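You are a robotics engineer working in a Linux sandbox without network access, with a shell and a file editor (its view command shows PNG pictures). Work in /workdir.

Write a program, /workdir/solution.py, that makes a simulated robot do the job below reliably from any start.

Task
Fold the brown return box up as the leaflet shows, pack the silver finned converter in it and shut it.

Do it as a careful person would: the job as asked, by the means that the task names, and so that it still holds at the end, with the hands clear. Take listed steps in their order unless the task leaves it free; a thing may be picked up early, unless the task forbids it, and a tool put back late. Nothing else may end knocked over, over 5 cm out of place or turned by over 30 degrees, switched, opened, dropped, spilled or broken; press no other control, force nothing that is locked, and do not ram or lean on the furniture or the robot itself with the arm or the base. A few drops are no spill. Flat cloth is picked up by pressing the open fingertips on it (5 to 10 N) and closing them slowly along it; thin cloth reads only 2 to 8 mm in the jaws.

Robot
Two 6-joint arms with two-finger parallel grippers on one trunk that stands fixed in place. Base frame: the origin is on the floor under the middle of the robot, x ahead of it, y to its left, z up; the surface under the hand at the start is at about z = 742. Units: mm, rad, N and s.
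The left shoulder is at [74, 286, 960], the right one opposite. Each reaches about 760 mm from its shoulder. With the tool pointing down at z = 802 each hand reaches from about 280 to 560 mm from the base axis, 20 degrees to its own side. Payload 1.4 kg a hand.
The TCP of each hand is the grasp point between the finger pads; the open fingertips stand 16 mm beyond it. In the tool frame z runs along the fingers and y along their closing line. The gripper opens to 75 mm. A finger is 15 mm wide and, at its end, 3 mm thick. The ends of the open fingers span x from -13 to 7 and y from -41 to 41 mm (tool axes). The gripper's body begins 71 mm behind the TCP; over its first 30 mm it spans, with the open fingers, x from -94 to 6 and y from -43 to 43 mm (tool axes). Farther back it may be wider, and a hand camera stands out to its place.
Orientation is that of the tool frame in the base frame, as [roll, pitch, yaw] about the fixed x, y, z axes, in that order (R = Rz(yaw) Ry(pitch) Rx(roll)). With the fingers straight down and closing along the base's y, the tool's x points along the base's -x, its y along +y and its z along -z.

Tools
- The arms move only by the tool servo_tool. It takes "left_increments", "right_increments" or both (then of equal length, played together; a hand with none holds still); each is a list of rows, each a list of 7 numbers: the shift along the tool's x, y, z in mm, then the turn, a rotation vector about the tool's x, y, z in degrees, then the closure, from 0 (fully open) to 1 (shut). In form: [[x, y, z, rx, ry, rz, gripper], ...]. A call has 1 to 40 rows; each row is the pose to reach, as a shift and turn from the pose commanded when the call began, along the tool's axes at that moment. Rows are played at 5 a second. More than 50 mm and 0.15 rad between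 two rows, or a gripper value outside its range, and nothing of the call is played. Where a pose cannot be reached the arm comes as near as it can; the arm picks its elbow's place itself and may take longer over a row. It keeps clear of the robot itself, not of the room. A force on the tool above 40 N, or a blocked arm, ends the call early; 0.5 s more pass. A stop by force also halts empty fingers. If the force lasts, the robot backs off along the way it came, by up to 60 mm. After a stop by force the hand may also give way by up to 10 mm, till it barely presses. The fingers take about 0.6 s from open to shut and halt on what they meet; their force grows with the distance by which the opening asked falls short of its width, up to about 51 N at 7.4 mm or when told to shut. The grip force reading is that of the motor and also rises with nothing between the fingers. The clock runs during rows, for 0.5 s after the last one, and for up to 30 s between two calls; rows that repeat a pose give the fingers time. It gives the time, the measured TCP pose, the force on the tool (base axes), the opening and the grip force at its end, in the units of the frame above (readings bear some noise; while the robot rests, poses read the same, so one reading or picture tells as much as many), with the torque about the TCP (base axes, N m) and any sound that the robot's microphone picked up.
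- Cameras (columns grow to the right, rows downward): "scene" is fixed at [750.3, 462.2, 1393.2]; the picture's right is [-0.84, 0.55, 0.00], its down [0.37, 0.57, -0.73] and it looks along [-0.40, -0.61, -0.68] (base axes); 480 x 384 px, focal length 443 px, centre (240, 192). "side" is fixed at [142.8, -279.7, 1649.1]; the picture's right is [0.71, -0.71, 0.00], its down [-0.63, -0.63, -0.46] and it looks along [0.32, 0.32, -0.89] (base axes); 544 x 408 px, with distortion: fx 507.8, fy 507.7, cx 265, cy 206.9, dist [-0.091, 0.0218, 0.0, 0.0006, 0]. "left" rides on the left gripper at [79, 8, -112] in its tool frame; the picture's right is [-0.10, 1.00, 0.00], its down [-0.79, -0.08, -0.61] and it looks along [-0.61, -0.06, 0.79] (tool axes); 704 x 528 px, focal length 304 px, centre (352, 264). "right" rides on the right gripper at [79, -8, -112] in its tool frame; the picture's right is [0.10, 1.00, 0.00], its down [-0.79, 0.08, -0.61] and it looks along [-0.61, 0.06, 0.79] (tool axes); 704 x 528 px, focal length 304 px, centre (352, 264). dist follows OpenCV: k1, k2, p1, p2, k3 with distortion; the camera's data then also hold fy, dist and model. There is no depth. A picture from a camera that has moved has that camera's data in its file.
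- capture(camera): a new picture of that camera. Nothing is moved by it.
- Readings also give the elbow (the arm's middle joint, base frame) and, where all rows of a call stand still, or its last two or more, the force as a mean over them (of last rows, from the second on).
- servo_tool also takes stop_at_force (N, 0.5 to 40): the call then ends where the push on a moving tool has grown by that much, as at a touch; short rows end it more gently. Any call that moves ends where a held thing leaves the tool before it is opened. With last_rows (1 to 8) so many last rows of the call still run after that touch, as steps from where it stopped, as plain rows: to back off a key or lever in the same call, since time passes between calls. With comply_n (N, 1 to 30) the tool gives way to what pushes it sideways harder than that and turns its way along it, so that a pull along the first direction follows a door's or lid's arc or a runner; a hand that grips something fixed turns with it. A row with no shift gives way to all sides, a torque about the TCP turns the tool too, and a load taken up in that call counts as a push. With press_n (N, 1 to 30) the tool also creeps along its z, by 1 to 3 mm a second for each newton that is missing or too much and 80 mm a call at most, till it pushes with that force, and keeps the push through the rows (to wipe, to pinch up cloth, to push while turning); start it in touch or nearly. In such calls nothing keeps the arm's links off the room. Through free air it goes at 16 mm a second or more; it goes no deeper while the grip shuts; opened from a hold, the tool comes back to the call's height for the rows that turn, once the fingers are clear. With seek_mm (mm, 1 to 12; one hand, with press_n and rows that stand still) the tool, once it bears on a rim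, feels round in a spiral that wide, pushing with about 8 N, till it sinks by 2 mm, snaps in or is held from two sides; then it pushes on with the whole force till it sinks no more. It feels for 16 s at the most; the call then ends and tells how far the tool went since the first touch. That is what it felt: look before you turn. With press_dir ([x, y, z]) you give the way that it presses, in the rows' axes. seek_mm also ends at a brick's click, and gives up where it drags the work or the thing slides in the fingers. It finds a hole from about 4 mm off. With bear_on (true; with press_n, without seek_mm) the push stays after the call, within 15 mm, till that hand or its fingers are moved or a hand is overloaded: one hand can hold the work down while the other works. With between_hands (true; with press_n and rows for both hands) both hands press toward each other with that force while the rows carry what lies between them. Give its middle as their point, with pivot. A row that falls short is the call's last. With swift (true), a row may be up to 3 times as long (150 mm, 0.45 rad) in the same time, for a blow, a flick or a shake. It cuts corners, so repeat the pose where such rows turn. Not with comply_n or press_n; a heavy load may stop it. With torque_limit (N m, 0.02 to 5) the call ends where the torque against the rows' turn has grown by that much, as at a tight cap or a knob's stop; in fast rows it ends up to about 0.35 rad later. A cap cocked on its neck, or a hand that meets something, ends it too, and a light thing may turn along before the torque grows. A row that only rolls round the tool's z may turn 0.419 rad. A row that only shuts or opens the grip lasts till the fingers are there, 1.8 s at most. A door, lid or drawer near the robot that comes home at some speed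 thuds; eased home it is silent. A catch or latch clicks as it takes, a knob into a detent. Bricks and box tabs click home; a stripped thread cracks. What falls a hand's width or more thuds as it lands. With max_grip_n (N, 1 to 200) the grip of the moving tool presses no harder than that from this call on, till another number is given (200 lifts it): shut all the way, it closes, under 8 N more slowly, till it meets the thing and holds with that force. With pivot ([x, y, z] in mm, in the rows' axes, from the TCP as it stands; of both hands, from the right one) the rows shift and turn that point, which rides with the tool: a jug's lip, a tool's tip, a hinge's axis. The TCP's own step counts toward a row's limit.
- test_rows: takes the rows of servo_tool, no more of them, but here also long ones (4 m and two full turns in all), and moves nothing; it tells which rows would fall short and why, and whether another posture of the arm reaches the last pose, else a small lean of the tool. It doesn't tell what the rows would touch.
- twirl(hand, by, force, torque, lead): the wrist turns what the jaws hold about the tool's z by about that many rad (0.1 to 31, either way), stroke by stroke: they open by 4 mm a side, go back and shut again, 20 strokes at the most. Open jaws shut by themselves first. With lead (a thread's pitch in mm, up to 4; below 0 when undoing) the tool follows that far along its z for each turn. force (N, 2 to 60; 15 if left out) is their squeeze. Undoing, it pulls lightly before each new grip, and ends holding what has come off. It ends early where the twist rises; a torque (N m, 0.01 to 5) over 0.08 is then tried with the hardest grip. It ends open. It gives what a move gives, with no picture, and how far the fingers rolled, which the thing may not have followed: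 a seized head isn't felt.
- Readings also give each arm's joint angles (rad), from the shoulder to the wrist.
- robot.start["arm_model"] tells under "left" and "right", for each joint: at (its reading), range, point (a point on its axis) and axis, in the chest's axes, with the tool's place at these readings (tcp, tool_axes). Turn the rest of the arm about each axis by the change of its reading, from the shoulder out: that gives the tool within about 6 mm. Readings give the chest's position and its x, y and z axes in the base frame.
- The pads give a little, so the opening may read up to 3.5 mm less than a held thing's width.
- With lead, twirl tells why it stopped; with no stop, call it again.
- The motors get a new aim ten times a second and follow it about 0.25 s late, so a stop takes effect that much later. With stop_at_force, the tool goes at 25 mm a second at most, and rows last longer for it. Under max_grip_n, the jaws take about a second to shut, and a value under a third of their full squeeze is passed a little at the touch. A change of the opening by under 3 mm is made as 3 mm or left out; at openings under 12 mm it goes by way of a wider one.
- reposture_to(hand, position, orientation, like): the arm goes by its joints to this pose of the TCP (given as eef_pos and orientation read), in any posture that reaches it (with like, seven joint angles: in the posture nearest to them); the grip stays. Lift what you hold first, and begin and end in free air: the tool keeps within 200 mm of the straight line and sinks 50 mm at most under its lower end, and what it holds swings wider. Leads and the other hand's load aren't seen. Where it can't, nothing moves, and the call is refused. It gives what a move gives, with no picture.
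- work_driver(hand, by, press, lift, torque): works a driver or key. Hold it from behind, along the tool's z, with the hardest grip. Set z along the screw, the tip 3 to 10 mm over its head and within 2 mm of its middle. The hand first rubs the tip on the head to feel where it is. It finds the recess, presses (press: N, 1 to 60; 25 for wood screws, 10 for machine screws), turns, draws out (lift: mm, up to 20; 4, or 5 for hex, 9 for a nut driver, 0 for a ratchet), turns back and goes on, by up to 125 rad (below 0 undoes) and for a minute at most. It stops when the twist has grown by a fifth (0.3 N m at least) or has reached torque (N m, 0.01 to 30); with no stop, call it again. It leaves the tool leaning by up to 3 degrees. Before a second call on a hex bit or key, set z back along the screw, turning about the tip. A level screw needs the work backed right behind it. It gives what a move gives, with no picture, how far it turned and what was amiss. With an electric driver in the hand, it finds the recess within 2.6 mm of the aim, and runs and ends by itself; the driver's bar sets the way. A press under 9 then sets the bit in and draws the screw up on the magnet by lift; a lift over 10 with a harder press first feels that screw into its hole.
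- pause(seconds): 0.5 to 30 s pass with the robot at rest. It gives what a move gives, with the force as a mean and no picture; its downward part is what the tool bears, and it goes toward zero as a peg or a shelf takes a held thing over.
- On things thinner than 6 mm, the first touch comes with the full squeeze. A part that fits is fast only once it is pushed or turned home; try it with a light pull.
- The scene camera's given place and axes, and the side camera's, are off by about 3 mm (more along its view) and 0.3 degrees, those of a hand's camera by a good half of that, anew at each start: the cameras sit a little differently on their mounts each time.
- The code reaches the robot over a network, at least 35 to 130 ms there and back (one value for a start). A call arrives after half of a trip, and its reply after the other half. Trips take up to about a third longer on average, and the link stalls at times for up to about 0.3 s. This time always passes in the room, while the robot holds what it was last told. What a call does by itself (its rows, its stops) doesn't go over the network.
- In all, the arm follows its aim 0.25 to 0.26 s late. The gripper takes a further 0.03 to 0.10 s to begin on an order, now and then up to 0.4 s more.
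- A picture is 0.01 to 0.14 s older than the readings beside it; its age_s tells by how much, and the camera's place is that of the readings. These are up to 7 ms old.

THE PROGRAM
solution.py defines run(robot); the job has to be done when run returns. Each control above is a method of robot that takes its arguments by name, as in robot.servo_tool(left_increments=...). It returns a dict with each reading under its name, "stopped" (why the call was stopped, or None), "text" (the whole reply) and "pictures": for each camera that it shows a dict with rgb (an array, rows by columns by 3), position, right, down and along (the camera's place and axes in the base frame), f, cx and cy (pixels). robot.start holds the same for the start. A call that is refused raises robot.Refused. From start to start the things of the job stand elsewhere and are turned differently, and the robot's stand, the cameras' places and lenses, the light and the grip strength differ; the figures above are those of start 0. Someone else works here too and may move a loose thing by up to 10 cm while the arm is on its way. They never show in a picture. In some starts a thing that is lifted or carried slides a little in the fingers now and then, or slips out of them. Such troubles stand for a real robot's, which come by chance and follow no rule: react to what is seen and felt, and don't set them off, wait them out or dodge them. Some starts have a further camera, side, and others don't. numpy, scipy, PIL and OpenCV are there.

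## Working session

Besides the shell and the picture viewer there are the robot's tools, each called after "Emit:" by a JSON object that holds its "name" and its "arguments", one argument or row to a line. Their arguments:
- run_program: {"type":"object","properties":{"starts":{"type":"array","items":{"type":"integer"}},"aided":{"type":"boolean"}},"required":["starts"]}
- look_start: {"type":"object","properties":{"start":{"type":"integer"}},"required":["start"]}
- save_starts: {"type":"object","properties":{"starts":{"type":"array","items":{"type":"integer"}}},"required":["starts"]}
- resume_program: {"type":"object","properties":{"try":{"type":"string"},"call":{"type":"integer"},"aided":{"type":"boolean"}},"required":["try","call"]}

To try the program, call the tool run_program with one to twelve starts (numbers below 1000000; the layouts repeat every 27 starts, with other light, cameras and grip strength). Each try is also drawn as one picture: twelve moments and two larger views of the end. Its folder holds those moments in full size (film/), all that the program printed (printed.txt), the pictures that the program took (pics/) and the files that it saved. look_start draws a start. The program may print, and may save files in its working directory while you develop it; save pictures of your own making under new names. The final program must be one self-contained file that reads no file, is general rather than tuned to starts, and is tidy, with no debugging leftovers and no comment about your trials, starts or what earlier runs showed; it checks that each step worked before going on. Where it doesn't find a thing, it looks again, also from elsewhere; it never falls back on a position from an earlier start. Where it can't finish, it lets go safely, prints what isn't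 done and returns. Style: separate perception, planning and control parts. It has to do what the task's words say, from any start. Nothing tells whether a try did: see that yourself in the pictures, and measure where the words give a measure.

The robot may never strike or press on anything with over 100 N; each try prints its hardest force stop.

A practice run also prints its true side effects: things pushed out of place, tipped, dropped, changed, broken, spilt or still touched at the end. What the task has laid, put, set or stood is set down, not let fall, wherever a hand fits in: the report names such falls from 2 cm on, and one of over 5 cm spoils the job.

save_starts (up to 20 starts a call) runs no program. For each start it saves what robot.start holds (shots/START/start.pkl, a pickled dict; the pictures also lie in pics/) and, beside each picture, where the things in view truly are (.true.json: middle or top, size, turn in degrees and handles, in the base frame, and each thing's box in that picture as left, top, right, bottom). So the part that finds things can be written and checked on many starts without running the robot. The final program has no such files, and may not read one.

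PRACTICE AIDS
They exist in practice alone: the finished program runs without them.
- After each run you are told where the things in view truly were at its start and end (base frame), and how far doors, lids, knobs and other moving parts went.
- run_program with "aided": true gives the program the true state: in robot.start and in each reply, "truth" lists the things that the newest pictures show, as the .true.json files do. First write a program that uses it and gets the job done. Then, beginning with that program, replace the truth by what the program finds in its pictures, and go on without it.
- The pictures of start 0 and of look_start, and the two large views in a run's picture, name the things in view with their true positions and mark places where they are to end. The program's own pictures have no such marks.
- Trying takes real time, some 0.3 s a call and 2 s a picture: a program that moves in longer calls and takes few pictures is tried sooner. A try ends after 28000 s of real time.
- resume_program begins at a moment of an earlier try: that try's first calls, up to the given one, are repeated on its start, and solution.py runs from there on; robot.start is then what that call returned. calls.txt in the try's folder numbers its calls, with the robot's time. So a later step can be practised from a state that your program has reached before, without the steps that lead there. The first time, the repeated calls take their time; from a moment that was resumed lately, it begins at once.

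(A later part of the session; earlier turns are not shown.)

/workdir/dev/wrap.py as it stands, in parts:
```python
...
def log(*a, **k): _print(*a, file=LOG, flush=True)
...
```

Emit:
{"name": "run_program", "arguments": {
  "starts": [83,84,85,86,88,91,92,94,95],
  "aided": true
}}

```text
start 83: the program ran to its end; ended at 1233 s after 532 calls; force stops 0; side effects: none; picture: runs/073_start83/film.png
truly, at the start (base frame, mm): brown return box middle [390.0, 116.0, 741.0], turned -76.0 degrees; silver finned converter middle [457.0, -97.0, 752.0], turned 22.0 degrees; brown return box inside top [392.0, 117.0, 743.0], turned -76.0 degrees; grey finger guard middle [329.0, -435.0, 746.0], turned -92.0 degrees; blue charger middle [454.0, -385.0, 795.0], turned -90.0 degrees; new fan middle [445.0, -560.0, 754.0], turned -86.0 degrees; brown return box left side middle [365.0, 214.0, 741.0], turned to 0.0 degrees (shut 90.0, open 0.0); brown return box left front ear middle [298.0, 196.0, 741.0], turned to -0.0 degrees (shut 90.0, open 0.0); brown return box left back ear middle [430.0, 230.0, 741.0], turned to 0.0 degrees (shut 90.0, open 0.0); white dust filter middle [329.0, -335.0, 747.0], turned -87.0 degrees; brown return box front wall middle [324.0, 99.0, 741.0], turned to -0.0 degrees (shut 90.0, open 0.0); brown return box wall top middle [302.0, 94.0, 741.0], turned to -0.0 degrees (shut 90.0, open 0.0); brown return box inner wall middle [281.0, 88.0, 741.0], turned to 0.0 degrees (shut 90.0, open 0.0); brown return box back wall middle [456.0, 133.0, 741.0], turned to 0.0 degrees (shut 90.0, open 0.0); brown return box left lid wing middle [497.0, 237.0, 741.0], turned to 0.0 degrees (shut 90.0, open 0.0); brown return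 box lid middle [517.0, 149.0, 741.0], turned to 0.0 degrees (shut 90.0, open 0.0)
truly, at the end (base frame, mm): brown return box middle [366.0, 50.0, 741.0], turned -13.0 degrees; silver finned converter middle [364.0, 49.0, 755.0], turned -13.0 degrees; brown return box inside top [366.0, 51.0, 743.0], turned -13.0 degrees; brown return box wall top middle [355.0, 5.0, 779.0], turned to 93.9 degrees (shut 90.0, open 0.0); brown return box front wall middle [355.0, 2.0, 761.0], turned to 89.2 degrees (shut 90.0, open 0.0); burnt fan middle [329.0, -230.0, 754.0], turned -96.0 degrees; brown return box left back ear middle [318.0, 108.0, 760.0], turned to 89.7 degrees (shut 90.0, open 0.0); brown return box lid flap middle [357.0, 13.0, 764.0], turned to 85.7 degrees (shut 90.0, open 0.0); brown return box inner wall middle [356.0, 9.0, 760.0], turned to 85.0 degrees (shut 90.0, open 0.0); brown return box right front ear middle [412.0, -8.0, 760.0], turned to 89.5 degrees (shut 90.0, open 0.0); brown return box left front ear middle [299.0, 18.0, 760.0], turned to 89.5 degrees (shut 90.0, open 0.0); brown return box back wall middle [378.0, 99.0, 761.0], turned to 86.7 degrees (shut 90.0, open 0.0); brown return box left lid wing middle [293.0, 72.0, 766.0], turned to 94.7 degrees (shut 90.0, open 0.0); brown return box lid middle [368.0, 57.0, 779.0], turned to 93.4 degrees (shut 90.0, open 0.0); brown return box left side middle [287.0, 69.0, 761.0], turned to 90.0 degrees (shut 90.0, open 0.0); tray middle [460.0, -210.0, 754.0], turned -90.0 degrees
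truly, parts that move: brown return box left side turns from 90 (shut) to 0 (open) degrees: 0 at the start, 0 to 136.5 on the way, 90 at the end; brown return box left front ear turns from 90 (shut) to 0 (open) degrees: -0 at the start, -4.2 to 159.1 on the way, 89.5 at the end; brown return box left back ear turns from 90 (shut) to 0 (open) degrees: 0 at the start, -100.7 to 172.1 on the way, 89.7 at the end; brown return box front wall turns from 90 (shut) to 0 (open) degrees: -0 at the start, -0 to 95.3 on the way, 89.2 at the end; brown return box wall top turns from 90 (shut) to 0 (open) degrees: -0 at the start, -0 to 95.5 on the way, 93.9 at the end; brown return box inner wall turns from 90 (shut) to 0 (open) degrees: 0 at the start, 0 to 107.8 on the way, 85 at the end; brown return box back wall turns from 90 (shut) to 0 (open) degrees: 0 at the start, -10.4 to 90.9 on the way, 86.7 at the end; brown return box left lid wing turns from 90 (shut) to 0 (open) degrees: 0 at the start, 0 to 172 on the way, 94.7 at the end
== 26 shut the lid: ok, attempts 1, call 532, t 1232

start 84: the simulator could not run this start; take another

start 85: the program ran to its end; ended at 728 s after 384 calls; force stops 0; side effects: none; picture: runs/073_start85/film.png
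truly, at the start (base frame, mm): brown return box middle [384.0, 168.0, 741.0], turned -67.0 degrees; silver finned converter middle [461.0, -17.0, 752.0], turned 141.0 degrees; brown return box inside top [385.0, 169.0, 743.0], turned -67.0 degrees; tray middle [360.0, -160.0, 754.0], turned -90.0 degrees; burnt fan middle [229.0, -180.0, 754.0], turned -96.0 degrees; brown return box right front ear middle [358.0, 49.0, 741.0], turned to -0.0 degrees (shut 90.0, open 0.0); brown return box left front ear middle [281.0, 234.0, 741.0], turned to -0.0 degrees (shut 90.0, open 0.0); brown return box left side middle [345.0, 261.0, 741.0], turned to 0.0 degrees (shut 90.0, open 0.0); brown return box front wall middle [321.0, 142.0, 741.0], turned to -0.0 degrees (shut 90.0, open 0.0); brown return box right side middle [422.0, 75.0, 741.0], turned to 0.0 degrees (shut 90.0, open 0.0); brown return box wall top middle [300.0, 133.0, 741.0], turned to -0.0 degrees (shut 90.0, open 0.0); brown return box inner wall middle [280.0, 125.0, 741.0], turned to 0.0 degrees (shut 90.0, open 0.0); brown return box left back ear middle [408.0, 287.0, 741.0], turned to 0.0 degrees (shut 90.0, open 0.0); brown return box back wall middle [447.0, 194.0, 741.0], turned to 0.0 degrees (shut 90.0, open 0.0); white dust filter middle [229.0, -285.0, 747.0], turned -87.0 degrees; brown return box left lid wing middle [472.0, 303.0, 741.0], turned to 0.0 degrees (shut 90.0, open 0.0)
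truly, at the end (base frame, mm): brown return box middle [384.0, 168.0, 741.0], turned -67.0 degrees; silver finned converter middle [461.0, -17.0, 752.0], turned 141.0 degrees; brown return box inside top [385.0, 169.0, 743.0], turned -67.0 degrees; brown return box right front ear middle [358.0, 49.0, 741.0], turned to -0.0 degrees (shut 90.0, open 0.0); brown return box left back ear middle [408.0, 287.0, 741.0], turned to 0.0 degrees (shut 90.0, open 0.0); brown return box left side middle [345.0, 261.0, 741.0], turned to 0.0 degrees (shut 90.0, open 0.0); brown return box right side middle [422.0, 75.0, 741.0], turned to 0.0 degrees (shut 90.0, open 0.0); black test lead middle [345.0, 473.0, 744.0]; brown return box left lid wing middle [472.0, 303.0, 741.0], turned to 0.0 degrees (shut 90.0, open 0.0); brown return box left front ear middle [281.0, 234.0, 741.0], turned to -0.0 degrees (shut 90.0, open 0.0); brown return box wall top middle [300.0, 133.0, 741.0], turned to -0.0 degrees (shut 90.0, open 0.0); tray middle [360.0, -160.0, 754.0], turned -90.0 degrees; brown return box inner wall middle [280.0, 125.0, 741.0], turned to 0.0 degrees (shut 90.0, open 0.0); brown return box front wall middle [321.0, 142.0, 741.0], turned to -0.0 degrees (shut 90.0, open 0.0); brown return box right back ear middle [484.0, 101.0, 741.0], turned to 0.0 degrees (shut 90.0, open 0.0); brown return box back wall middle [447.0, 194.0, 741.0], turned to 0.0 degrees (shut 90.0, open 0.0)
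truly, parts that move: brown return box right front ear turns from 90 (shut) to 0 (open) degrees: -0 at the start, -0 to -0 on the way, -0 at the end; brown return box left front ear turns from 90 (shut) to 0 (open) degrees: -0 at the start, -0 to -0 on the way, -0 at the end; brown return box left side turns from 90 (shut) to 0 (open) degrees: 0 at the start, 0 to 0 on the way, 0 at the end; brown return box front wall turns from 90 (shut) to 0 (open) degrees: -0 at the start, -0 to -0 on the way, -0 at the end; brown return box right side turns from 90 (shut) to 0 (open) degrees: 0 at the start, 0 to 0 on the way, 0 at the end; brown return box wall top turns from 90 (shut) to 0 (open) degrees: -0 at the start, -0 to -0 on the way, -0 at the end; brown return box inner wall turns from 90 (shut) to 0 (open) degrees: 0 at the start, 0 to 0 on the way, 0 at the end; brown return box left back ear turns from 90 (shut) to 0 (open) degrees: 0 at the start, 0 to 0 on the way, 0 at the end
Trying to find the blank and calibrate the arms on it: the blank shows in too few pictures.
Trying to find the blank and calibrate the arms on it: the blank shows in too few pictures.
Trying to find the blank and calibrate the arms on it: the blank shows in too few pictures.
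Trying to find the blank and calibrate the arms on it: the blank shows in too few pictures.
== 0 find the blank and calibrate the arms on it: FAILED, attempts 3, call 384, t 727

start 86: the program ran to its end; ended at 1220 s after 517 calls; force stops 0; side effects: none; picture: runs/073_start86/film.png
truly, at the start (base frame, mm): brown return box middle [381.0, 97.0, 741.0], turned -81.0 degrees; silver finned converter middle [534.0, -86.0, 752.0], turned -122.0 degrees; brown return box inside top [383.0, 97.0, 743.0], turned -81.0 degrees; brown return box left side middle [364.0, 196.0, 741.0], turned to 0.0 degrees (shut 90.0, open 0.0); brown return box left front ear middle [296.0, 185.0, 741.0], turned to 0.0 degrees (shut 90.0, open 0.0); brown return box left back ear middle [431.0, 207.0, 741.0], turned to 0.0 degrees (shut 90.0, open 0.0); grey finger guard middle [330.0, -435.0, 746.0], turned -92.0 degrees; brown return box front wall middle [314.0, 86.0, 741.0], turned to -0.0 degrees (shut 90.0, open 0.0); brown return box wall top middle [292.0, 82.0, 741.0], turned to -0.0 degrees (shut 90.0, open 0.0); white dust filter middle [330.0, -335.0, 747.0], turned -87.0 degrees; brown return box inner wall middle [270.0, 79.0, 741.0], turned to -0.0 degrees (shut 90.0, open 0.0); brown return box back wall middle [448.0, 108.0, 741.0], turned to 0.0 degrees (shut 90.0, open 0.0); brown return box left lid wing middle [498.0, 208.0, 741.0], turned to 0.0 degrees (shut 90.0, open 0.0); blue charger middle [455.0, -385.0, 795.0], turned -90.0 degrees; brown return box lid middle [511.0, 119.0, 741.0], turned to 0.0 degrees (shut 90.0, open 0.0); new fan middle [445.0, -559.0, 754.0], turned -86.0 degrees
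truly, at the end (base frame, mm): brown return box middle [379.0, 44.0, 741.0], turned -13.0 degrees; silver finned converter middle [366.0, 43.0, 755.0], turned 167.0 degrees; brown return box inside top [379.0, 46.0, 743.0], turned -13.0 degrees; brown return box wall top middle [369.0, -1.0, 779.0], turned to 93.8 degrees (shut 90.0, open 0.0); brown return box front wall middle [368.0, -4.0, 761.0], turned to 89.2 degrees (shut 90.0, open 0.0); burnt fan middle [329.0, -229.0, 754.0], turned -96.0 degrees; brown return box lid flap middle [370.0, 7.0, 767.0], turned to 86.7 degrees (shut 90.0, open 0.0); brown return box inner wall middle [369.0, 3.0, 760.0], turned to 85.1 degrees (shut 90.0, open 0.0); brown return box left back ear middle [330.0, 102.0, 760.0], turned to 89.2 degrees (shut 90.0, open 0.0); brown return box right front ear middle [425.0, -14.0, 760.0], turned to 89.5 degrees (shut 90.0, open 0.0); brown return box left front ear middle [312.0, 12.0, 760.0], turned to 89.5 degrees (shut 90.0, open 0.0); brown return box back wall middle [390.0, 93.0, 761.0], turned to 86.5 degrees (shut 90.0, open 0.0); brown return box lid middle [380.0, 51.0, 780.0], turned to 92.1 degrees (shut 90.0, open 0.0); brown return box left lid wing middle [306.0, 65.0, 767.0], turned to 94.7 degrees (shut 90.0, open 0.0); tray middle [460.0, -210.0, 754.0], turned -90.0 degrees; brown return box left side middle [299.0, 62.0, 761.0], turned to 89.9 degrees (shut 90.0, open 0.0)
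truly, parts that move: brown return box left side turns from 90 (shut) to 0 (open) degrees: 0 at the start, 0 to 135.4 on the way, 89.9 at the end; brown return box left front ear turns from 90 (shut) to 0 (open) degrees: 0 at the start, -2.1 to 159.3 on the way, 89.5 at the end; brown return box left back ear turns from 90 (shut) to 0 (open) degrees: 0 at the start, -100.9 to 172.1 on the way, 89.2 at the end; brown return box front wall turns from 90 (shut) to 0 (open) degrees: -0 at the start, -0 to 93.4 on the way, 89.2 at the end; brown return box wall top turns from 90 (shut) to 0 (open) degrees: -0 at the start, -0 to 98.6 on the way, 93.8 at the end; brown return box inner wall turns from 90 (shut) to 0 (open) degrees: -0 at the start, -0 to 109.2 on the way, 85.1 at the end; brown return box back wall turns from 90 (shut) to 0 (open) degrees: 0 at the start, -4.3 to 90.9 on the way, 86.5 at the end; brown return box left lid wing turns from 90 (shut) to 0 (open) degrees: 0 at the start, 0 to 172 on the way, 94.7 at the end
Trying to fold the left wing: the fingers missed the card.
== 26 shut the lid: ok, attempts 1, call 517, t 1219

start 88: the program ran to its end; ended at 1357 s after 560 calls; force stops 0; side effects: none; picture: runs/073_start88/film.png
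truly, at the start (base frame, mm): brown return box middle [313.0, 53.0, 741.0], turned -84.0 degrees; silver finned converter middle [287.0, -128.0, 752.0], turned 45.0 degrees; brown return box inside top [314.0, 53.0, 743.0], turned -84.0 degrees; brown return box left side middle [301.0, 153.0, 741.0], turned to 0.0 degrees (shut 90.0, open 0.0); brown return box left back ear middle [369.0, 160.0, 741.0], turned to 0.0 degrees (shut 90.0, open 0.0); brown return box left front ear middle [233.0, 145.0, 741.0], turned to 0.0 degrees (shut 90.0, open 0.0); brown return box back wall middle [381.0, 61.0, 741.0], turned to 0.0 degrees (shut 90.0, open 0.0); brown return box front wall middle [245.0, 45.0, 741.0], turned to -0.0 degrees (shut 90.0, open 0.0); brown return box wall top middle [223.0, 43.0, 741.0], turned to -0.0 degrees (shut 90.0, open 0.0); brown return box left lid wing middle [435.0, 158.0, 741.0], turned to 0.0 degrees (shut 90.0, open 0.0); brown return box right front ear middle [255.0, -55.0, 741.0], turned to 0.0 degrees (shut 90.0, open 0.0); brown return box inner wall middle [201.0, 40.0, 741.0], turned to -0.0 degrees (shut 90.0, open 0.0); brown return box lid middle [443.0, 68.0, 741.0], turned to 0.0 degrees (shut 90.0, open 0.0); brown return box right side middle [324.0, -47.0, 741.0], turned to 0.0 degrees (shut 90.0, open 0.0); brown return box right back ear middle [391.0, -39.0, 741.0], turned to 0.0 degrees (shut 90.0, open 0.0); brown return box lid flap middle [501.0, 74.0, 741.0], turned to 0.0 degrees (shut 90.0, open 0.0)
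truly, at the end (base frame, mm): brown return box middle [379.0, 52.0, 741.0], turned -12.0 degrees; brown return box inside top [380.0, 54.0, 743.0], turned -12.0 degrees; brown return box wall top middle [370.0, 7.0, 779.0], turned to 93.4 degrees (shut 90.0, open 0.0); brown return box front wall middle [369.0, 4.0, 761.0], turned to 89.2 degrees (shut 90.0, open 0.0); brown return box left back ear middle [330.0, 109.0, 760.0], turned to 90.0 degrees (shut 90.0, open 0.0); brown return box lid flap middle [371.0, 15.0, 765.0], turned to 86.0 degrees (shut 90.0, open 0.0); brown return box inner wall middle [370.0, 11.0, 760.0], turned to 85.6 degrees (shut 90.0, open 0.0); brown return box back wall middle [390.0, 101.0, 761.0], turned to 86.7 degrees (shut 90.0, open 0.0); brown return box left front ear middle [313.0, 19.0, 760.0], turned to 89.5 degrees (shut 90.0, open 0.0); brown return box right front ear middle [427.0, -5.0, 760.0], turned to 89.5 degrees (shut 90.0, open 0.0); brown return box left lid wing middle [306.0, 73.0, 766.0], turned to 95.2 degrees (shut 90.0, open 0.0); brown return box lid middle [381.0, 59.0, 780.0], turned to 93.0 degrees (shut 90.0, open 0.0); brown return box left side middle [299.0, 69.0, 761.0], turned to 89.9 degrees (shut 90.0, open 0.0); black test lead middle [394.0, 374.0, 744.0]; tray middle [410.0, -260.0, 754.0], turned -90.0 degrees; burnt fan middle [279.0, -279.0, 754.0], turned -96.0 degrees
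truly, parts that move: brown return box left side turns from 90 (shut) to 0 (open) degrees: 0 at the start, 0 to 135.3 on the way, 89.9 at the end; brown return box left back ear turns from 90 (shut) to 0 (open) degrees: 0 at the start, -106.1 to 172.1 on the way, 90 at the end; brown return box left front ear turns from 90 (shut) to 0 (open) degrees: 0 at the start, -2 to 159.2 on the way, 89.5 at the end; brown return box back wall turns from 90 (shut) to 0 (open) degrees: 0 at the start, -9.9 to 91 on the way, 86.7 at the end; brown return box front wall turns from 90 (shut) to 0 (open) degrees: -0 at the start, -0 to 93.3 on the way, 89.2 at the end; brown return box wall top turns from 90 (shut) to 0 (open) degrees: -0 at the start, -0 to 98 on the way, 93.4 at the end; brown return box left lid wing turns from 90 (shut) to 0 (open) degrees: 0 at the start, 0 to 172 on the way, 95.2 at the end; brown return box right front ear turns from 90 (shut) to 0 (open) degrees: 0 at the start, -1.4 to 159.4 on the way, 89.5 at the end
== 26 shut the lid: ok, attempts 1, call 560, t 1356

start 91: the program ran to its end; ended at 1410 s after 609 calls; force stops 2, the hardest at 45 N; side effects: none; picture: runs/073_start91/film.png
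truly, at the start (base frame, mm): brown return box middle [323.0, 94.0, 741.0], turned -99.0 degrees; silver finned converter middle [451.0, -69.0, 752.0], turned -3.0 degrees; brown return box inside top [324.0, 94.0, 743.0], turned -99.0 degrees; blue charger middle [354.0, -385.0, 795.0], turned -90.0 degrees; grey finger guard middle [229.0, -435.0, 746.0], turned -92.0 degrees; white dust filter middle [229.0, -335.0, 747.0], turned -87.0 degrees; brown return box front wall middle [255.0, 105.0, 741.0], turned to -0.0 degrees (shut 90.0, open 0.0); brown return box left side middle [339.0, 193.0, 741.0], turned to 0.0 degrees (shut 90.0, open 0.0); brown return box left front ear middle [271.0, 204.0, 741.0], turned to -0.0 degrees (shut 90.0, open 0.0); brown return box wall top middle [233.0, 109.0, 741.0], turned to -0.0 degrees (shut 90.0, open 0.0); new fan middle [345.0, -560.0, 754.0], turned -86.0 degrees; brown return box inner wall middle [212.0, 113.0, 741.0], turned to 0.0 degrees (shut 90.0, open 0.0); brown return box back wall middle [390.0, 83.0, 741.0], turned to 0.0 degrees (shut 90.0, open 0.0); brown return box left back ear middle [406.0, 182.0, 741.0], turned to 0.0 degrees (shut 90.0, open 0.0); brown return box right side middle [306.0, -5.0, 741.0], turned to 0.0 degrees (shut 90.0, open 0.0); brown return box right front ear middle [238.0, 6.0, 741.0], turned to -0.0 degrees (shut 90.0, open 0.0)
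truly, at the end (base frame, mm): brown return box middle [375.0, 67.0, 741.0], turned -12.0 degrees; silver finned converter middle [369.0, 66.0, 755.0], turned -11.0 degrees; brown return box inside top [375.0, 69.0, 743.0], turned -12.0 degrees; brown return box lid flap middle [409.0, 233.0, 793.0], turned to 72.9 degrees (shut 90.0, open 0.0); brown return box left lid wing middle [326.0, 206.0, 778.0], turned to 94.6 degrees (shut 90.0, open 0.0); brown return box lid middle [401.0, 193.0, 765.0], turned to 2.3 degrees (shut 90.0, open 0.0); brown return box wall top middle [366.0, 22.0, 779.0], turned to 94.6 degrees (shut 90.0, open 0.0); brown return box left back ear middle [325.0, 122.0, 760.0], turned to 94.8 degrees (shut 90.0, open 0.0); tray middle [360.0, -210.0, 754.0], turned -90.0 degrees; brown return box front wall middle [365.0, 19.0, 761.0], turned to 89.2 degrees (shut 90.0, open 0.0); brown return box right lid wing middle [475.0, 175.0, 778.0], turned to 94.2 degrees (shut 90.0, open 0.0); brown return box inner wall middle [366.0, 26.0, 760.0], turned to 84.3 degrees (shut 90.0, open 0.0); brown return box back wall middle [388.0, 134.0, 747.0], turned to 15.6 degrees (shut 90.0, open 0.0); brown return box right front ear middle [423.0, 11.0, 760.0], turned to 89.5 degrees (shut 90.0, open 0.0); brown return box left front ear middle [309.0, 34.0, 760.0], turned to 89.5 degrees (shut 90.0, open 0.0); brown return box left side middle [295.0, 84.0, 761.0], turned to 89.9 degrees (shut 90.0, open 0.0)
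truly, parts that move: brown return box front wall turns from 90 (shut) to 0 (open) degrees: -0 at the start, -0 to 93.3 on the way, 89.2 at the end; brown return box left side turns from 90 (shut) to 0 (open) degrees: 0 at the start, 0 to 137.1 on the way, 89.9 at the end; brown return box left front ear turns from 90 (shut) to 0 (open) degrees: -0 at the start, -5.3 to 159.8 on the way, 89.5 at the end; brown return box wall top turns from 90 (shut) to 0 (open) degrees: -0 at the start, -0 to 97.2 on the way, 94.6 at the end; brown return box inner wall turns from 90 (shut) to 0 (open) degrees: 0 at the start, 0 to 108.9 on the way, 84.3 at the end; brown return box back wall turns from 90 (shut) to 0 (open) degrees: 0 at the start, -10 to 90.9 on the way, 15.6 at the end; brown return box left back ear turns from 90 (shut) to 0 (open) degrees: 0 at the start, -105.4 to 172.1 on the way, 94.8 at the end; brown return box right side turns from 90 (shut) to 0 (open) degrees: 0 at the start, 0 to 135.1 on the way, 89.7 at the end
Trying to put the converter out of the way: what the fingers held slipped out.
Trying to shut the lid: stopped in row 10 (left hand): the force on the tool passed its limit at 45 N (the readings are from after the stop); the comm
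Trying to shut the lid: stopped in row 11 (left hand): the force on the tool passed its limit at 43 N (the readings are from after the stop); the comm
Trying to shut the lid: stopped in row 11 (left hand): the arm was blocked; the commanded pose is now the measured one.
Trying to shut the lid: stopped in row 8 (left hand): the arm was blocked; the commanded pose is now the measured one.
== 26 shut the lid: FAILED, attempts 3, call 609, t 1410

start 92: the simulator could not run this start; take another

start 94: the program ran to its end; ended at 1302 s after 553 calls; force stops 0; side effects: none; picture: runs/073_start94/film.png
truly, at the start (base frame, mm): brown return box middle [301.0, 135.0, 741.0], turned -104.0 degrees; silver finned converter middle [372.0, -82.0, 752.0], turned 122.0 degrees; brown return box inside top [303.0, 135.0, 743.0], turned -104.0 degrees; blue charger middle [355.0, -385.0, 795.0], turned -90.0 degrees; new fan middle [345.0, -559.0, 754.0], turned -86.0 degrees; grey finger guard middle [230.0, -435.0, 746.0], turned -92.0 degrees; brown return box left side middle [325.0, 233.0, 741.0], turned to 0.0 degrees (shut 90.0, open 0.0); brown return box left front ear middle [258.0, 249.0, 741.0], turned to -0.0 degrees (shut 90.0, open 0.0); brown return box left back ear middle [390.0, 217.0, 741.0], turned to 0.0 degrees (shut 90.0, open 0.0); white dust filter middle [230.0, -335.0, 747.0], turned -87.0 degrees; brown return box front wall middle [235.0, 151.0, 741.0], turned to -0.0 degrees (shut 90.0, open 0.0); brown return box wall top middle [213.0, 157.0, 741.0], turned to -0.0 degrees (shut 90.0, open 0.0); brown return box back wall middle [368.0, 119.0, 741.0], turned to 0.0 degrees (shut 90.0, open 0.0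); brown return box inner wall middle [192.0, 162.0, 741.0], turned to 0.0 degrees (shut 90.0, open 0.0); brown return box left lid wing middle [452.0, 192.0, 741.0], turned to 0.0 degrees (shut 90.0, open 0.0); tray middle [360.0, -210.0, 754.0], turned -90.0 degrees
truly, at the end (base frame, mm): brown return box middle [378.0, 58.0, 741.0], turned -12.0 degrees; silver finned converter middle [370.0, 58.0, 755.0], turned 168.0 degrees; brown return box inside top [378.0, 60.0, 743.0], turned -12.0 degrees; brown return box wall top middle [368.0, 13.0, 779.0], turned to 94.1 degrees (shut 90.0, open 0.0); brown return box lid flap middle [370.0, 21.0, 773.0], turned to 89.3 degrees (shut 90.0, open 0.0); brown return box front wall middle [368.0, 10.0, 761.0], turned to 89.2 degrees (shut 90.0, open 0.0); brown return box left back ear middle [328.0, 115.0, 760.0], turned to 89.2 degrees (shut 90.0, open 0.0); brown return box inner wall middle [369.0, 17.0, 760.0], turned to 84.8 degrees (shut 90.0, open 0.0); tray middle [360.0, -210.0, 754.0], turned -90.0 degrees; brown return box back wall middle [388.0, 108.0, 761.0], turned to 86.1 degrees (shut 90.0, open 0.0); brown return box right front ear middle [425.0, 1.0, 760.0], turned to 89.5 degrees (shut 90.0, open 0.0); brown return box left front ear middle [311.0, 25.0, 760.0], turned to 89.5 degrees (shut 90.0, open 0.0); brown return box lid middle [379.0, 66.0, 784.0], turned to 88.3 degrees (shut 90.0, open 0.0); brown return box left lid wing middle [304.0, 78.0, 771.0], turned to 94.5 degrees (shut 90.0, open 0.0); brown return box left side middle [298.0, 75.0, 761.0], turned to 89.6 degrees (shut 90.0, open 0.0); brown return box right back ear middle [446.0, 91.0, 760.0], turned to 89.2 degrees (shut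 90.0, open 0.0)
truly, parts that move: brown return box left side turns from 90 (shut) to 0 (open) degrees: 0 at the start, 0 to 135.8 on the way, 89.6 at the end; brown return box left front ear turns from 90 (shut) to 0 (open) degrees: -0 at the start, -2.8 to 158.8 on the way, 89.5 at the end; brown return box left back ear turns from 90 (shut) to 0 (open) degrees: 0 at the start, -104.9 to 172.1 on the way, 89.2 at the end; brown return box front wall turns from 90 (shut) to 0 (open) degrees: -0 at the start, -0 to 93.3 on the way, 89.2 at the end; brown return box wall top turns from 90 (shut) to 0 (open) degrees: -0 at the start, -0 to 97.8 on the way, 94.1 at the end; brown return box back wall turns from 90 (shut) to 0 (open) degrees: 0 at the start, -8.8 to 90.9 on the way, 86.1 at the end; brown return box inner wall turns from 90 (shut) to 0 (open) degrees: 0 at the start, 0 to 111.7 on the way, 84.8 at the end; brown return box left lid wing turns from 90 (shut) to 0 (open) degrees: 0 at the start, 0 to 172 on the way, 94.5 at the end
Trying to pack the converter: the fingers missed the converter.
== 26 shut the lid: ok, attempts 1, call 553, t 1301

start 95: the program ran to its end; ended at 1540 s after 496 calls; force stops 0; side effects: pk box front is still touched; pk box roll is still touched; picture: runs/073_start95/film.png
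truly, at the start (base frame, mm): brown return box middle [395.0, 137.0, 741.0], turned -62.0 degrees; silver finned converter middle [234.0, -39.0, 752.0], turned -4.0 degrees; brown return box inside top [397.0, 137.0, 743.0], turned -62.0 degrees; brown return box left side middle [348.0, 226.0, 741.0], turned to 0.0 degrees (shut 90.0, open 0.0); brown return box left front ear middle [287.0, 193.0, 741.0], turned to -0.0 degrees (shut 90.0, open 0.0); brown return box left back ear middle [408.0, 257.0, 741.0], turned to 0.0 degrees (shut 90.0, open 0.0); burnt fan middle [229.0, -180.0, 754.0], turned -96.0 degrees; brown return box right front ear middle [381.0, 15.0, 741.0], turned to -0.0 degrees (shut 90.0, open 0.0); brown return box front wall middle [335.0, 105.0, 741.0], turned to -0.0 degrees (shut 90.0, open 0.0); tray middle [360.0, -160.0, 754.0], turned -90.0 degrees; brown return box inner wall middle [296.0, 84.0, 741.0], turned to 0.0 degrees (shut 90.0, open 0.0); brown return box wall top middle [315.0, 94.0, 741.0], turned to -0.0 degrees (shut 90.0, open 0.0); brown return box back wall middle [456.0, 168.0, 741.0], turned to 0.0 degrees (shut 90.0, open 0.0); brown return box left lid wing middle [471.0, 279.0, 741.0], turned to 0.0 degrees (shut 90.0, open 0.0); brown return box lid middle [511.0, 198.0, 741.0], turned to 0.0 degrees (shut 90.0, open 0.0); brown return box right side middle [442.0, 48.0, 741.0], turned to 0.0 degrees (shut 90.0, open 0.0)
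truly, at the end (base frame, mm): brown return box middle [399.0, 285.0, 857.0], turned -117.0 degrees; silver finned converter middle [548.0, -53.0, 752.0], turned -1.0 degrees; brown return box inside top [400.0, 284.0, 857.0], turned -117.0 degrees; brown return box left front ear middle [378.0, 320.0, 922.0], turned to 89.5 degrees (shut 90.0, open 0.0); brown return box wall top middle [359.0, 267.0, 897.0], turned to 86.6 degrees (shut 90.0, open 0.0); brown return box front wall middle [354.0, 281.0, 885.0], turned to 89.2 degrees (shut 90.0, open 0.0); brown return box inner wall middle [361.0, 279.0, 883.0], turned to 92.3 degrees (shut 90.0, open 0.0); brown return box left side middle [429.0, 328.0, 923.0], turned to 88.6 degrees (shut 90.0, open 0.0); brown return box right front ear middle [337.0, 240.0, 846.0], turned to 89.5 degrees (shut 90.0, open 0.0); brown return box left back ear middle [490.0, 329.0, 915.0], turned to -51.3 degrees (shut 90.0, open 0.0); brown return box back wall middle [462.0, 273.0, 836.0], turned to 0.1 degrees (shut 90.0, open 0.0); brown return box right side middle [372.0, 216.0, 817.0], turned to 88.6 degrees (shut 90.0, open 0.0); brown return box left lid wing middle [555.0, 322.0, 875.0], turned to 0.3 degrees (shut 90.0, open 0.0); tray middle [360.0, -160.0, 754.0], turned -90.0 degrees; brown return box right back ear middle [419.0, 193.0, 787.0], turned to -59.0 degrees (shut 90.0, open 0.0); brown return box lid middle [521.0, 261.0, 817.0], turned to 0.5 degrees (shut 90.0, open 0.0)
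truly, parts that move: brown return box left side turns from 90 (shut) to 0 (open) degrees: 0 at the start, 0 to 127.5 on the way, 88.6 at the end; brown return box left front ear turns from 90 (shut) to 0 (open) degrees: -0 at the start, -0.1 to 159.3 on the way, 89.5 at the end; brown return box left back ear turns from 90 (shut) to 0 (open) degrees: 0 at the start, -101 to 0.6 on the way, -51.3 at the end; brown return box right front ear turns from 90 (shut) to 0 (open) degrees: -0 at the start, -0.6 to 159.7 on the way, 89.5 at the end; brown return box front wall turns from 90 (shut) to 0 (open) degrees: -0 at the start, -0 to 95 on the way, 89.2 at the end; brown return box inner wall turns from 90 (shut) to 0 (open) degrees: 0 at the start, 0 to 110 on the way, 92.3 at the end; brown return box wall top turns from 90 (shut) to 0 (open) degrees: -0 at the start, -0 to 97.8 on the way, 86.6 at the end; brown return box back wall turns from 90 (shut) to 0 (open) degrees: 0 at the start, -4.8 to 4 on the way, 0.1 at the end
Trying to roll the inner wall in and its tabs into their slots: the box is not to be seen.
Looking again: the box is not to be seen.
Trying to draw the box within reach: the box is not to be seen.
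Looking again: the box is not to be seen.
Trying to draw the box within reach: the box is not to be seen.
Looking again: the box is not to be seen.
Trying to draw the box within reach: the box is not to be seen.
Looking again: the box is not to be seen.
Trying to draw the box within reach: the box is not to be seen.
Looking again: the box is not to be seen.
== 14 draw the box within reach: FAILED, attempts 3, call 496, t 1539
```

```bash
cd /workdir; cat > dev/tr.sh <<'E'
#!/bin/sh
# tr.sh RUN STEP_FROM STEP_TO [skip]: the trace between two steps' ends
a=$(grep "^== $2 " runs/$1/log.txt | sed 's/.*call \([0-9]*\).*/\1/'); b=$(grep "^== $3 " runs/$1/log.txt | sed 's/.*call \([0-9]*\).*/\1/')
awk -v a=$a -v b=$b -v k=${4:-0} -v n=${5:-999} '$1>a+k && $1<=b && $1<=a+k+n && $2!="N"' runs/$1/trace.txt | sed -E "s/ (${DROP:-ls|rs|lbe|rbe|lfe|rfe})-?[0-9]+//g" | cut -c1-170
E
chmod +x dev/tr.sh; dev/tr.sh 073_start95 11 12 8 26; grep -A12 "^== 11" runs/073_start95/log.txt | cut -c1-200; echo; DROP='ls|rs|lfe|rfe|fw|wt|iw' dev/tr.sh 073_start91 25 26 0 40; grep -A30 "^== 23" runs/073_start91/log.txt | cut -c1-220
```

```text
350 r aim (-11 7 36) is (-19 13 39) open 39.5 F[-1.5 -1.3 9.2] o[1.1 0.7 24.4] | [401.4, 91.4, 89.1] fw91 wt77 iw17
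351 r aim (-11 7 27) is (-21 12 37) open 36.7 F[-3.3 -1.4 9.3] o[2.4 0.9 24.6] | [401.4, 91.4, 89.1] fw91 wt78 iw20
352 r aim (-9 7 22) is (-25 12 25) open 36.7 F[-0.1 0.0 7.4] o[0.6 1.5 25.2] | [401.4, 91.4, 89.1] fw90 wt96 iw31
353 r aim (-52 12 6) is (-50 12 2) open 27.6 F[3.1 3.2 4.6] o[1.5 0.7 23.7] | [401.4, 91.4, 89.1] fw89 wt98 iw52
354 r aim (-43 12 3) is (-43 12 3) open 14.0 F[0.6 0.4 0.9] o[-1.2 -0.4 1.1] | [401.4, 91.8, 89.3] fw89 wt72 iw101
355 l aim (28 11 5) is (37 14 -1) open 0.0 F[-2.6 0.2 30.8] o[0.3 0.5 0.6] | [401.4, 91.8, 89.3] fw89 wt72 iw101
356 r aim (-51 12 7) is (-50 12 4) open 14.0 F[4.7 3.9 -2.1] o[-2.9 0.7 31.3] | [401.4, 91.8, 89.3] fw89 wt72 iw101
357 r aim (-46 12 16) is (-31 0 29) open 14.0 F[-7.1 -6.4 -2.5] o[-2.5 1.2 30.1] | [401.4, 92.0, 89.3] fw89 wt72 iw98
358 r aim (-46 12 18) is (-42 11 18) open 8.6 F[-1.6 -1.5 -0.1] o[-1.9 1.1 30.2] | [401.4, 91.6, 89.1] fw90 wt70 iw110
359 r aim (-42 11 18) is (-41 12 16) open 8.6 F[2.7 0.3 3.8] o[-2.2 0.6 30.5] | [401.4, 91.6, 89.1] fw90 wt70 iw110
360 l aim (28 11 75) is (32 12 57) open 0.0 F[0.8 -0.2 -2.3] o[2.3 2.5 4.0] | [401.4, 91.6, 89.1] fw90 wt71 iw109
362 l aim (35 45 90) is (34 45 88) open 0.0 F[1.1 -0.3 -1.9] o[3.2 2.2 3.1] | [401.4, 91.6, 89.1] fw90 wt71 iw109
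363 l aim (-25 58 64) is (-24 56 68) open 0.0 F[0.9 1.9 2.8] o[3.2 3.5 3.0] | [401.4, 91.6, 89.1] fw90 wt71 iw109
364 l aim (-53 58 54) is (-53 57 53) open 0.0 F[-1.4 1.5 3.2] o[2.2 0.3 3.5] | [401.4, 91.6, 89.1] fw90 wt71 iw109
365 l aim (-53 58 41) is (-52 62 39) open 0.0 F[-0.3 -1.3 24.5] o[2.7 1.9 3.2] | [401.4, 91.6, 89.1] fw90 wt72 iw109
366 r aim (-46 12 6) is (-43 12 14) open 9.1 F[0.3 2.0 25.3] o[1.5 -0.3 22.4] | [401.4, 91.6, 89.1] fw90 wt81 iw100
367 r aim (-46 12 6) is (-42 12 15) open 8.8 F[5.9 6.2 4.8] o[1.5 0.7 24.5] | [401.4, 91.4, 89.1] fw90 wt83 iw97
368 r aim (-46 12 8) is (-46 15 5) open 13.8 F[-1.6 -0.5 -0.4] o[0.1 0.6 24.8] | [401.4, 91.2, 89.3] fw90 wt88 iw92
369 r aim (-46 12 14) is (-45 15 12) open 13.8 F[-1.5 -0.9 -0.5] o[0.2 1.2 23.0] | [401.4, 91.2, 89.3] fw90 wt88 iw91
370 l aim (-53 58 60) is (-52 61 56) open 0.0 F[2.1 -0.3 -4.1] o[-0.2 -0.5 -0.5] | [394.0, 91.0, 90.0] fw89 wt88 iw91
371 l aim (32 65 92) is (21 70 89) open 0.0 F[2.5 -10.7 -2.6] o[-9.4 3.2 2.0] | [390.8, 149.0, 76.2] fw89 wt88 iw92
372 r aim (-46 12 10) is (13 24 37) open 21.6 F[1.1 12.0 3.3] o[2.2 -9.4 -5.0] | [392.2, 142.2, 70.6] fw89 wt88 iw92 rw2
373 r aim (-46 12 10) is (13 24 37) open 21.6 F[-1.6 10.4 4.1] o[2.5 -8.4 -4.5] | [392.2, 142.2, 70.6] fw89 wt88 iw91 rw2
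374 r aim (-46 12 10) is (-11 16 34) open 44.7 F[0.5 4.4 3.7] o[2.5 -4.5 -5.2] | [399.0, 129.6, 55.2] fw89 wt88 iw92 bw3
375 r aim (-46 4 105) is (-10 -35 97) open 44.5 F[-1.3 -1.1 -3.0] o[2.9 -0.5 -3.6] | [401.0, 124.0, 51.2] fw89 wt87 iw92
== 11 crease the front wall's top: ok, attempts 1, call 341, t 746
   STOP call 354 stopped in row 10 (right hand): the held thing left the tool; the commanded pose is now the measured one
   call 366 heard: click, click
Trying to roll the inner wall in and its tabs into their slots: the box is not to be seen.
Looking again: the box is not to be seen.
== 12 roll the inner wall in and its tabs into their slots: ok, attempts 1, call 400, t 998
== 13 press the tabs till they click: ok, attempts 0, call 400, t 998
Trying to draw the box within reach: the box is not to be seen.
Looking again: the box is not to be seen.
Trying to draw the box within reach: the box is not to be seen.
Looking again: the box is not to be seen.
Trying to draw the box within reach: the box is not to be seen.
Looking again: the box is not to be seen.

534 r aim (-35 -10 107) is (-34 -12 109) open 0.0 F[0.0 1.1 0.8] o[-0.7 0.4 -0.7] | [378.2, 73.8, 82.6] lbe95 rbe96 bw14 lid2 lw95 fl73
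536 r aim (-35 -10 51) is (-37 -8 50) open 0.0 F[-2.1 -1.9 1.4] o[-0.9 0.5 -0.2] | [378.2, 73.8, 82.6] lbe95 rbe96 bw14 lid2 lw95 fl73
537 r aim (-35 -10 40) is (-37 -6 38) open 0.0 F[-1.8 0.4 21.4] o[-0.6 -0.6 -0.3] | [378.2, 73.8, 82.6] lbe95 rbe96 bw14 lid2 lw95 fl73
539 l aim (195 10 85) is (196 11 87) open 0.0 F[-0.3 -0.6 -0.1] o[-0.8 0.7 21.4] | [378.2, 73.6, 82.5] lbe95 rbe96 bw14 lid2 lw95 fl73
540 l aim (186 4 83) is (186 4 83) open 0.0 F[-3.1 -2.4 2.2] o[0.7 1.1 1.2] | [378.1, 73.6, 82.7] lbe95 rbe96 lid2 lw95 rw94 fl73
541 l aim (186 4 83) is (187 3 82) open 0.0 F[-2.7 -1.9 1.7] o[-0.6 0.4 1.9] | [378.1, 73.6, 82.7] lbe95 rbe96 lid2 lw95 rw94 fl73
542 l aim (186 4 83) is (187 3 82) open 0.0 F[-1.3 -0.7 2.8] o[-0.7 0.1 1.4] | [378.1, 73.6, 82.7] lbe95 rbe96 lid2 lw95 rw94 fl73
543 l aim (221 24 110) is (220 25 100) open 0.0 F[0.0 -0.3 0.0] o[0.3 -0.4 1.6] | [378.2, 73.8, 82.6] lbe95 rbe96 bw14 lid2 lw95 fl73
544 r aim (-35 -7 45) is (-37 -8 40) open 0.0 F[0.4 0.5 1.7] o[-0.2 -1.0 -0.4] | [378.2, 73.8, 82.6] lbe95 rbe96 bw14 lid2 lw95 fl73
545 r aim (-35 -7 45) is (-37 -8 40) open 0.0 F[0.3 0.5 2.4] o[-0.2 -0.8 0.1] | [378.2, 73.8, 82.6] lbe95 rbe96 bw14 lid2 lw95 fl73
546 r aim (-78 -8 105) is (-79 -6 91) open 0.0 F[2.0 1.3 -3.7] o[-0.6 -0.4 -0.2] | [377.6, 71.9, 81.5] rbe96 lid2 lw95 rw94 fl73
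548 r aim (-168 9 165) is (-169 8 162) open 0.0 F[0.5 0.8 -0.3] o[0.2 -0.2 -1.3] | [377.7, 71.7, 81.2] lbe95 bw14 lid2 lw95 rw94 fl73
550 l aim (158 60 165) is (158 61 162) open 0.0 F[0.3 0.4 -1.7] o[0.4 0.2 -1.0] | [377.6, 71.7, 81.3] lbe95 bw14 lid2 lw95 rw94 fl73
553 r aim (-35 -10 107) is (-36 -14 108) open 0.0 F[0.2 0.0 1.1] o[-0.1 0.9 -1.5] | [377.6, 71.8, 81.4] lbe95 rbe96 bw14 lid2 lw95 fl73
555 r aim (-35 -10 51) is (-33 -13 52) open 0.0 F[-0.5 0.0 3.0] o[-0.6 0.1 -0.7] | [377.6, 71.8, 81.4] lbe95 rbe96 bw14 lid2 lw95 fl73
556 r aim (-35 -10 40) is (-35 -7 38) open 0.0 F[0.0 1.7 20.2] o[0.3 1.3 -0.9] | [377.4, 71.8, 81.4] lbe95 rbe96 bw14 lid2 lw95 fl73
558 l aim (195 10 85) is (194 9 86) open 0.0 F[-0.1 -1.1 0.3] o[1.2 0.3 20.1] | [377.4, 71.8, 81.4] lbe95 rbe96 bw14 lid2 lw95 fl73
559 l aim (184 -4 76) is (184 -4 76) open 0.0 F[-1.6 0.3 3.4] o[0.2 0.1 1.7] | [377.3, 71.9, 81.5] lbe95 rbe96 lid2 lw95 rw94 fl73
560 l aim (184 -4 76) is (185 -4 75) open 0.0 F[-1.6 -0.3 3.0] o[0.4 -0.4 0.3] | [377.3, 71.9, 81.5] lbe95 rbe96 lid2 lw95 rw94 fl73
561 l aim (184 -4 76) is (185 -4 75) open 0.0 F[-1.5 -0.9 2.0] o[0.2 -0.5 1.3] | [377.3, 71.9, 81.5] lbe95 rbe96 lid2 lw95 rw94 fl73
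562 l aim (218 17 105) is (217 15 96) open 0.0 F[1.7 1.2 -0.8] o[0.0 -0.3 0.9] | [377.4, 71.8, 81.4] lbe95 rbe96 bw14 lid2 lw95 fl73
563 r aim (-34 -8 43) is (-35 -8 39) open 0.0 F[1.0 0.2 1.5] o[0.0 -1.0 -1.3] | [377.4, 71.8, 81.4] lbe95 rbe96 bw14 lid2 lw95 fl73
564 r aim (-34 -8 43) is (-35 -8 39) open 0.0 F[0.2 -0.8 1.5] o[0.6 0.4 -1.1] | [377.4, 71.8, 81.4] lbe95 rbe96 bw14 lid2 lw95 fl73
565 r aim (-77 -9 105) is (-77 -8 92) open 0.0 F[1.3 1.0 -4.1] o[-0.9 -0.6 -1.2] | [376.6, 70.1, 80.1] rbe96 lid2 lw95 rw94 fl73
567 r aim (-169 6 165) is (-167 6 162) open 0.0 F[-0.6 -0.8 -1.5] o[0.8 0.6 0.2] | [376.7, 70.0, 80.0] lbe95 bw14 lid2 lw95 rw94 fl73
569 l aim (157 63 165) is (156 63 164) open 0.0 F[-1.1 0.3 -0.4] o[0.2 -0.6 -0.5] | [376.6, 70.0, 80.1] lbe95 bw14 lid2 lw95 rw94 fl73
572 r aim (-35 -10 107) is (-36 -12 109) open 0.0 F[1.0 -0.6 0.6] o[-0.6 0.7 -0.5] | [376.6, 70.0, 80.1] lbe95 rbe96 bw14 lid2 lw95 fl73
== 23 crease the left wing: ok, attempts 1, call 486, t 1140
  look 58 (call 491) [372.1, 67.4, 81.2] misfit 0.01 err [-6.1, -6.8, -1.3] wt 81/92 iw 98/87 bw 49/42 lid -5/3 fl 3/1 
  look 59 (call 494) [372.4, 67.7, 81.2] misfit 0.01 err [-5.8, -6.5, -1.3] wt 81/94 iw 98/85 bw 49/42 lid -5/3 fl 3/1 
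  look 60 (call 501) [372.4, 68.5, 81.4] misfit 0.01 err [-5.6, -5.7, -1.3] wt 81/95 iw 98/84 bw 20/14 lid -5/2 fl 71/73 
== 24 fold the flap: ok, attempts 1, call 501, t 1184
  converter 61 [523.9, -117.3, -1.0] score 2.81 true ([538.0, -98.0, 752.0], 1.0, 0)
  look 62 (call 512) [372.1, 68.2, 81.4] misfit 0.01 err [-6.1, -5.4, -1.2] wt 81/95 iw 98/84 bw 20/14 
  converter 63 [527.4, -110.8, 0.0] score 3.09 true ([538.0, -98.0, 752.0], 1.0, 0)
  look 64 (call 531) [372.4, 66.4, 81.2] misfit 0.03 err [-5.8, -7.5, -1.5] wt 81/95 iw 98/84 bw 20/14 
  converter 65 [362.2, 56.4, -9.0] score 3.01 true ([372.0, 71.0, 755.0], -7.0, 0)
  look 66 (call 533) [372.4, 66.4, 81.2] misfit 0.03 err [-5.8, -7.5, -1.5] wt 81/95 iw 98/84 bw 20/14 
== 25 pack the converter: ok, attempts 1, call 533, t 1249
  look 67 (call 535) [372.0, 66.4, 81.2] misfit 0.01 err [-6.2, -7.4, -1.4] wt 81/95 iw 98/84 bw 20/14 lid -5/2 
  look 68 (call 538) [372.0, 66.7, 81.2] misfit 0.02 err [-6.2, -7.1, -1.4] wt 81/95 iw 98/84 bw 20/14 lid -5/2 
   STOP call 540 stopped in row 10 (left hand): the force on the tool passed its limit at 45 N (the readings are from after the
   call 540 stops so far: 1, the hardest at 45 N
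Trying to shut the lid: stopped in row 10 (left hand): the force on the tool passed its limit at 45 N (the readings are from after the stop); the commanded pose is now the measured one.
   call 541 stops so far: 1, the hardest at 45 N
   call 542 stops so far: 1, the hardest at 45 N
   call 543 stops so far: 1, the hardest at 45 N
   call 544 stops so far: 1, the hardest at 45 N
  look 69 (call 552) [370.5, 65.5, 80.1] misfit 0.03 err [-7.1, -6.2, -1.2] wt 81/95 iw 98/84 bw 20/14 lid -5/2 
  look 70 (call 554) [370.5, 65.1, 80.1] misfit 0.01 err [-7.1, -6.7, -1.3] wt 81/95 iw 98/84 bw 20/14 lid -5/2 
  look 71 (call 557) [370.8, 65.1, 80.1] misfit 0.02 err [-6.6, -6.7, -1.3] wt 81/95 iw 98/84 bw 20/14 lid -5/2 
   STOP call 559 stopped in row 11 (left hand): the force on the tool passed its limit at 43 N (the readings are from after the
Trying to shut the lid: stopped in row 11 (left hand): the force on the tool passed its limit at 43 N (the readings are from after the stop); the commanded pose is now the measured one.
  look 72 (call 571) [369.6, 63.3, 79.0] misfit 0.03 err [-7.0, -6.7, -1.1] wt 81/95 iw 98/84 bw 20/14 lid -5/2 
  look 73 (call 573) [370.0, 63.3, 79.0] misfit 0.02 err [-6.6, -6.7, -1.1] wt 81/95 iw 98/84 bw 20/14 lid -4/2 
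  look 74 (call 576) [370.0, 63.3, 78.8] misfit 0.02 err [-6.4, -6.7, -1.3] wt 81/95 iw 98/84 bw 20/14 lid -4/2 
   STOP call 578 stopped in row 11 (left hand): the arm was blocked; the commanded pose is now the measured one
   call 578 the left forearm leant on something, up to 11 N
```

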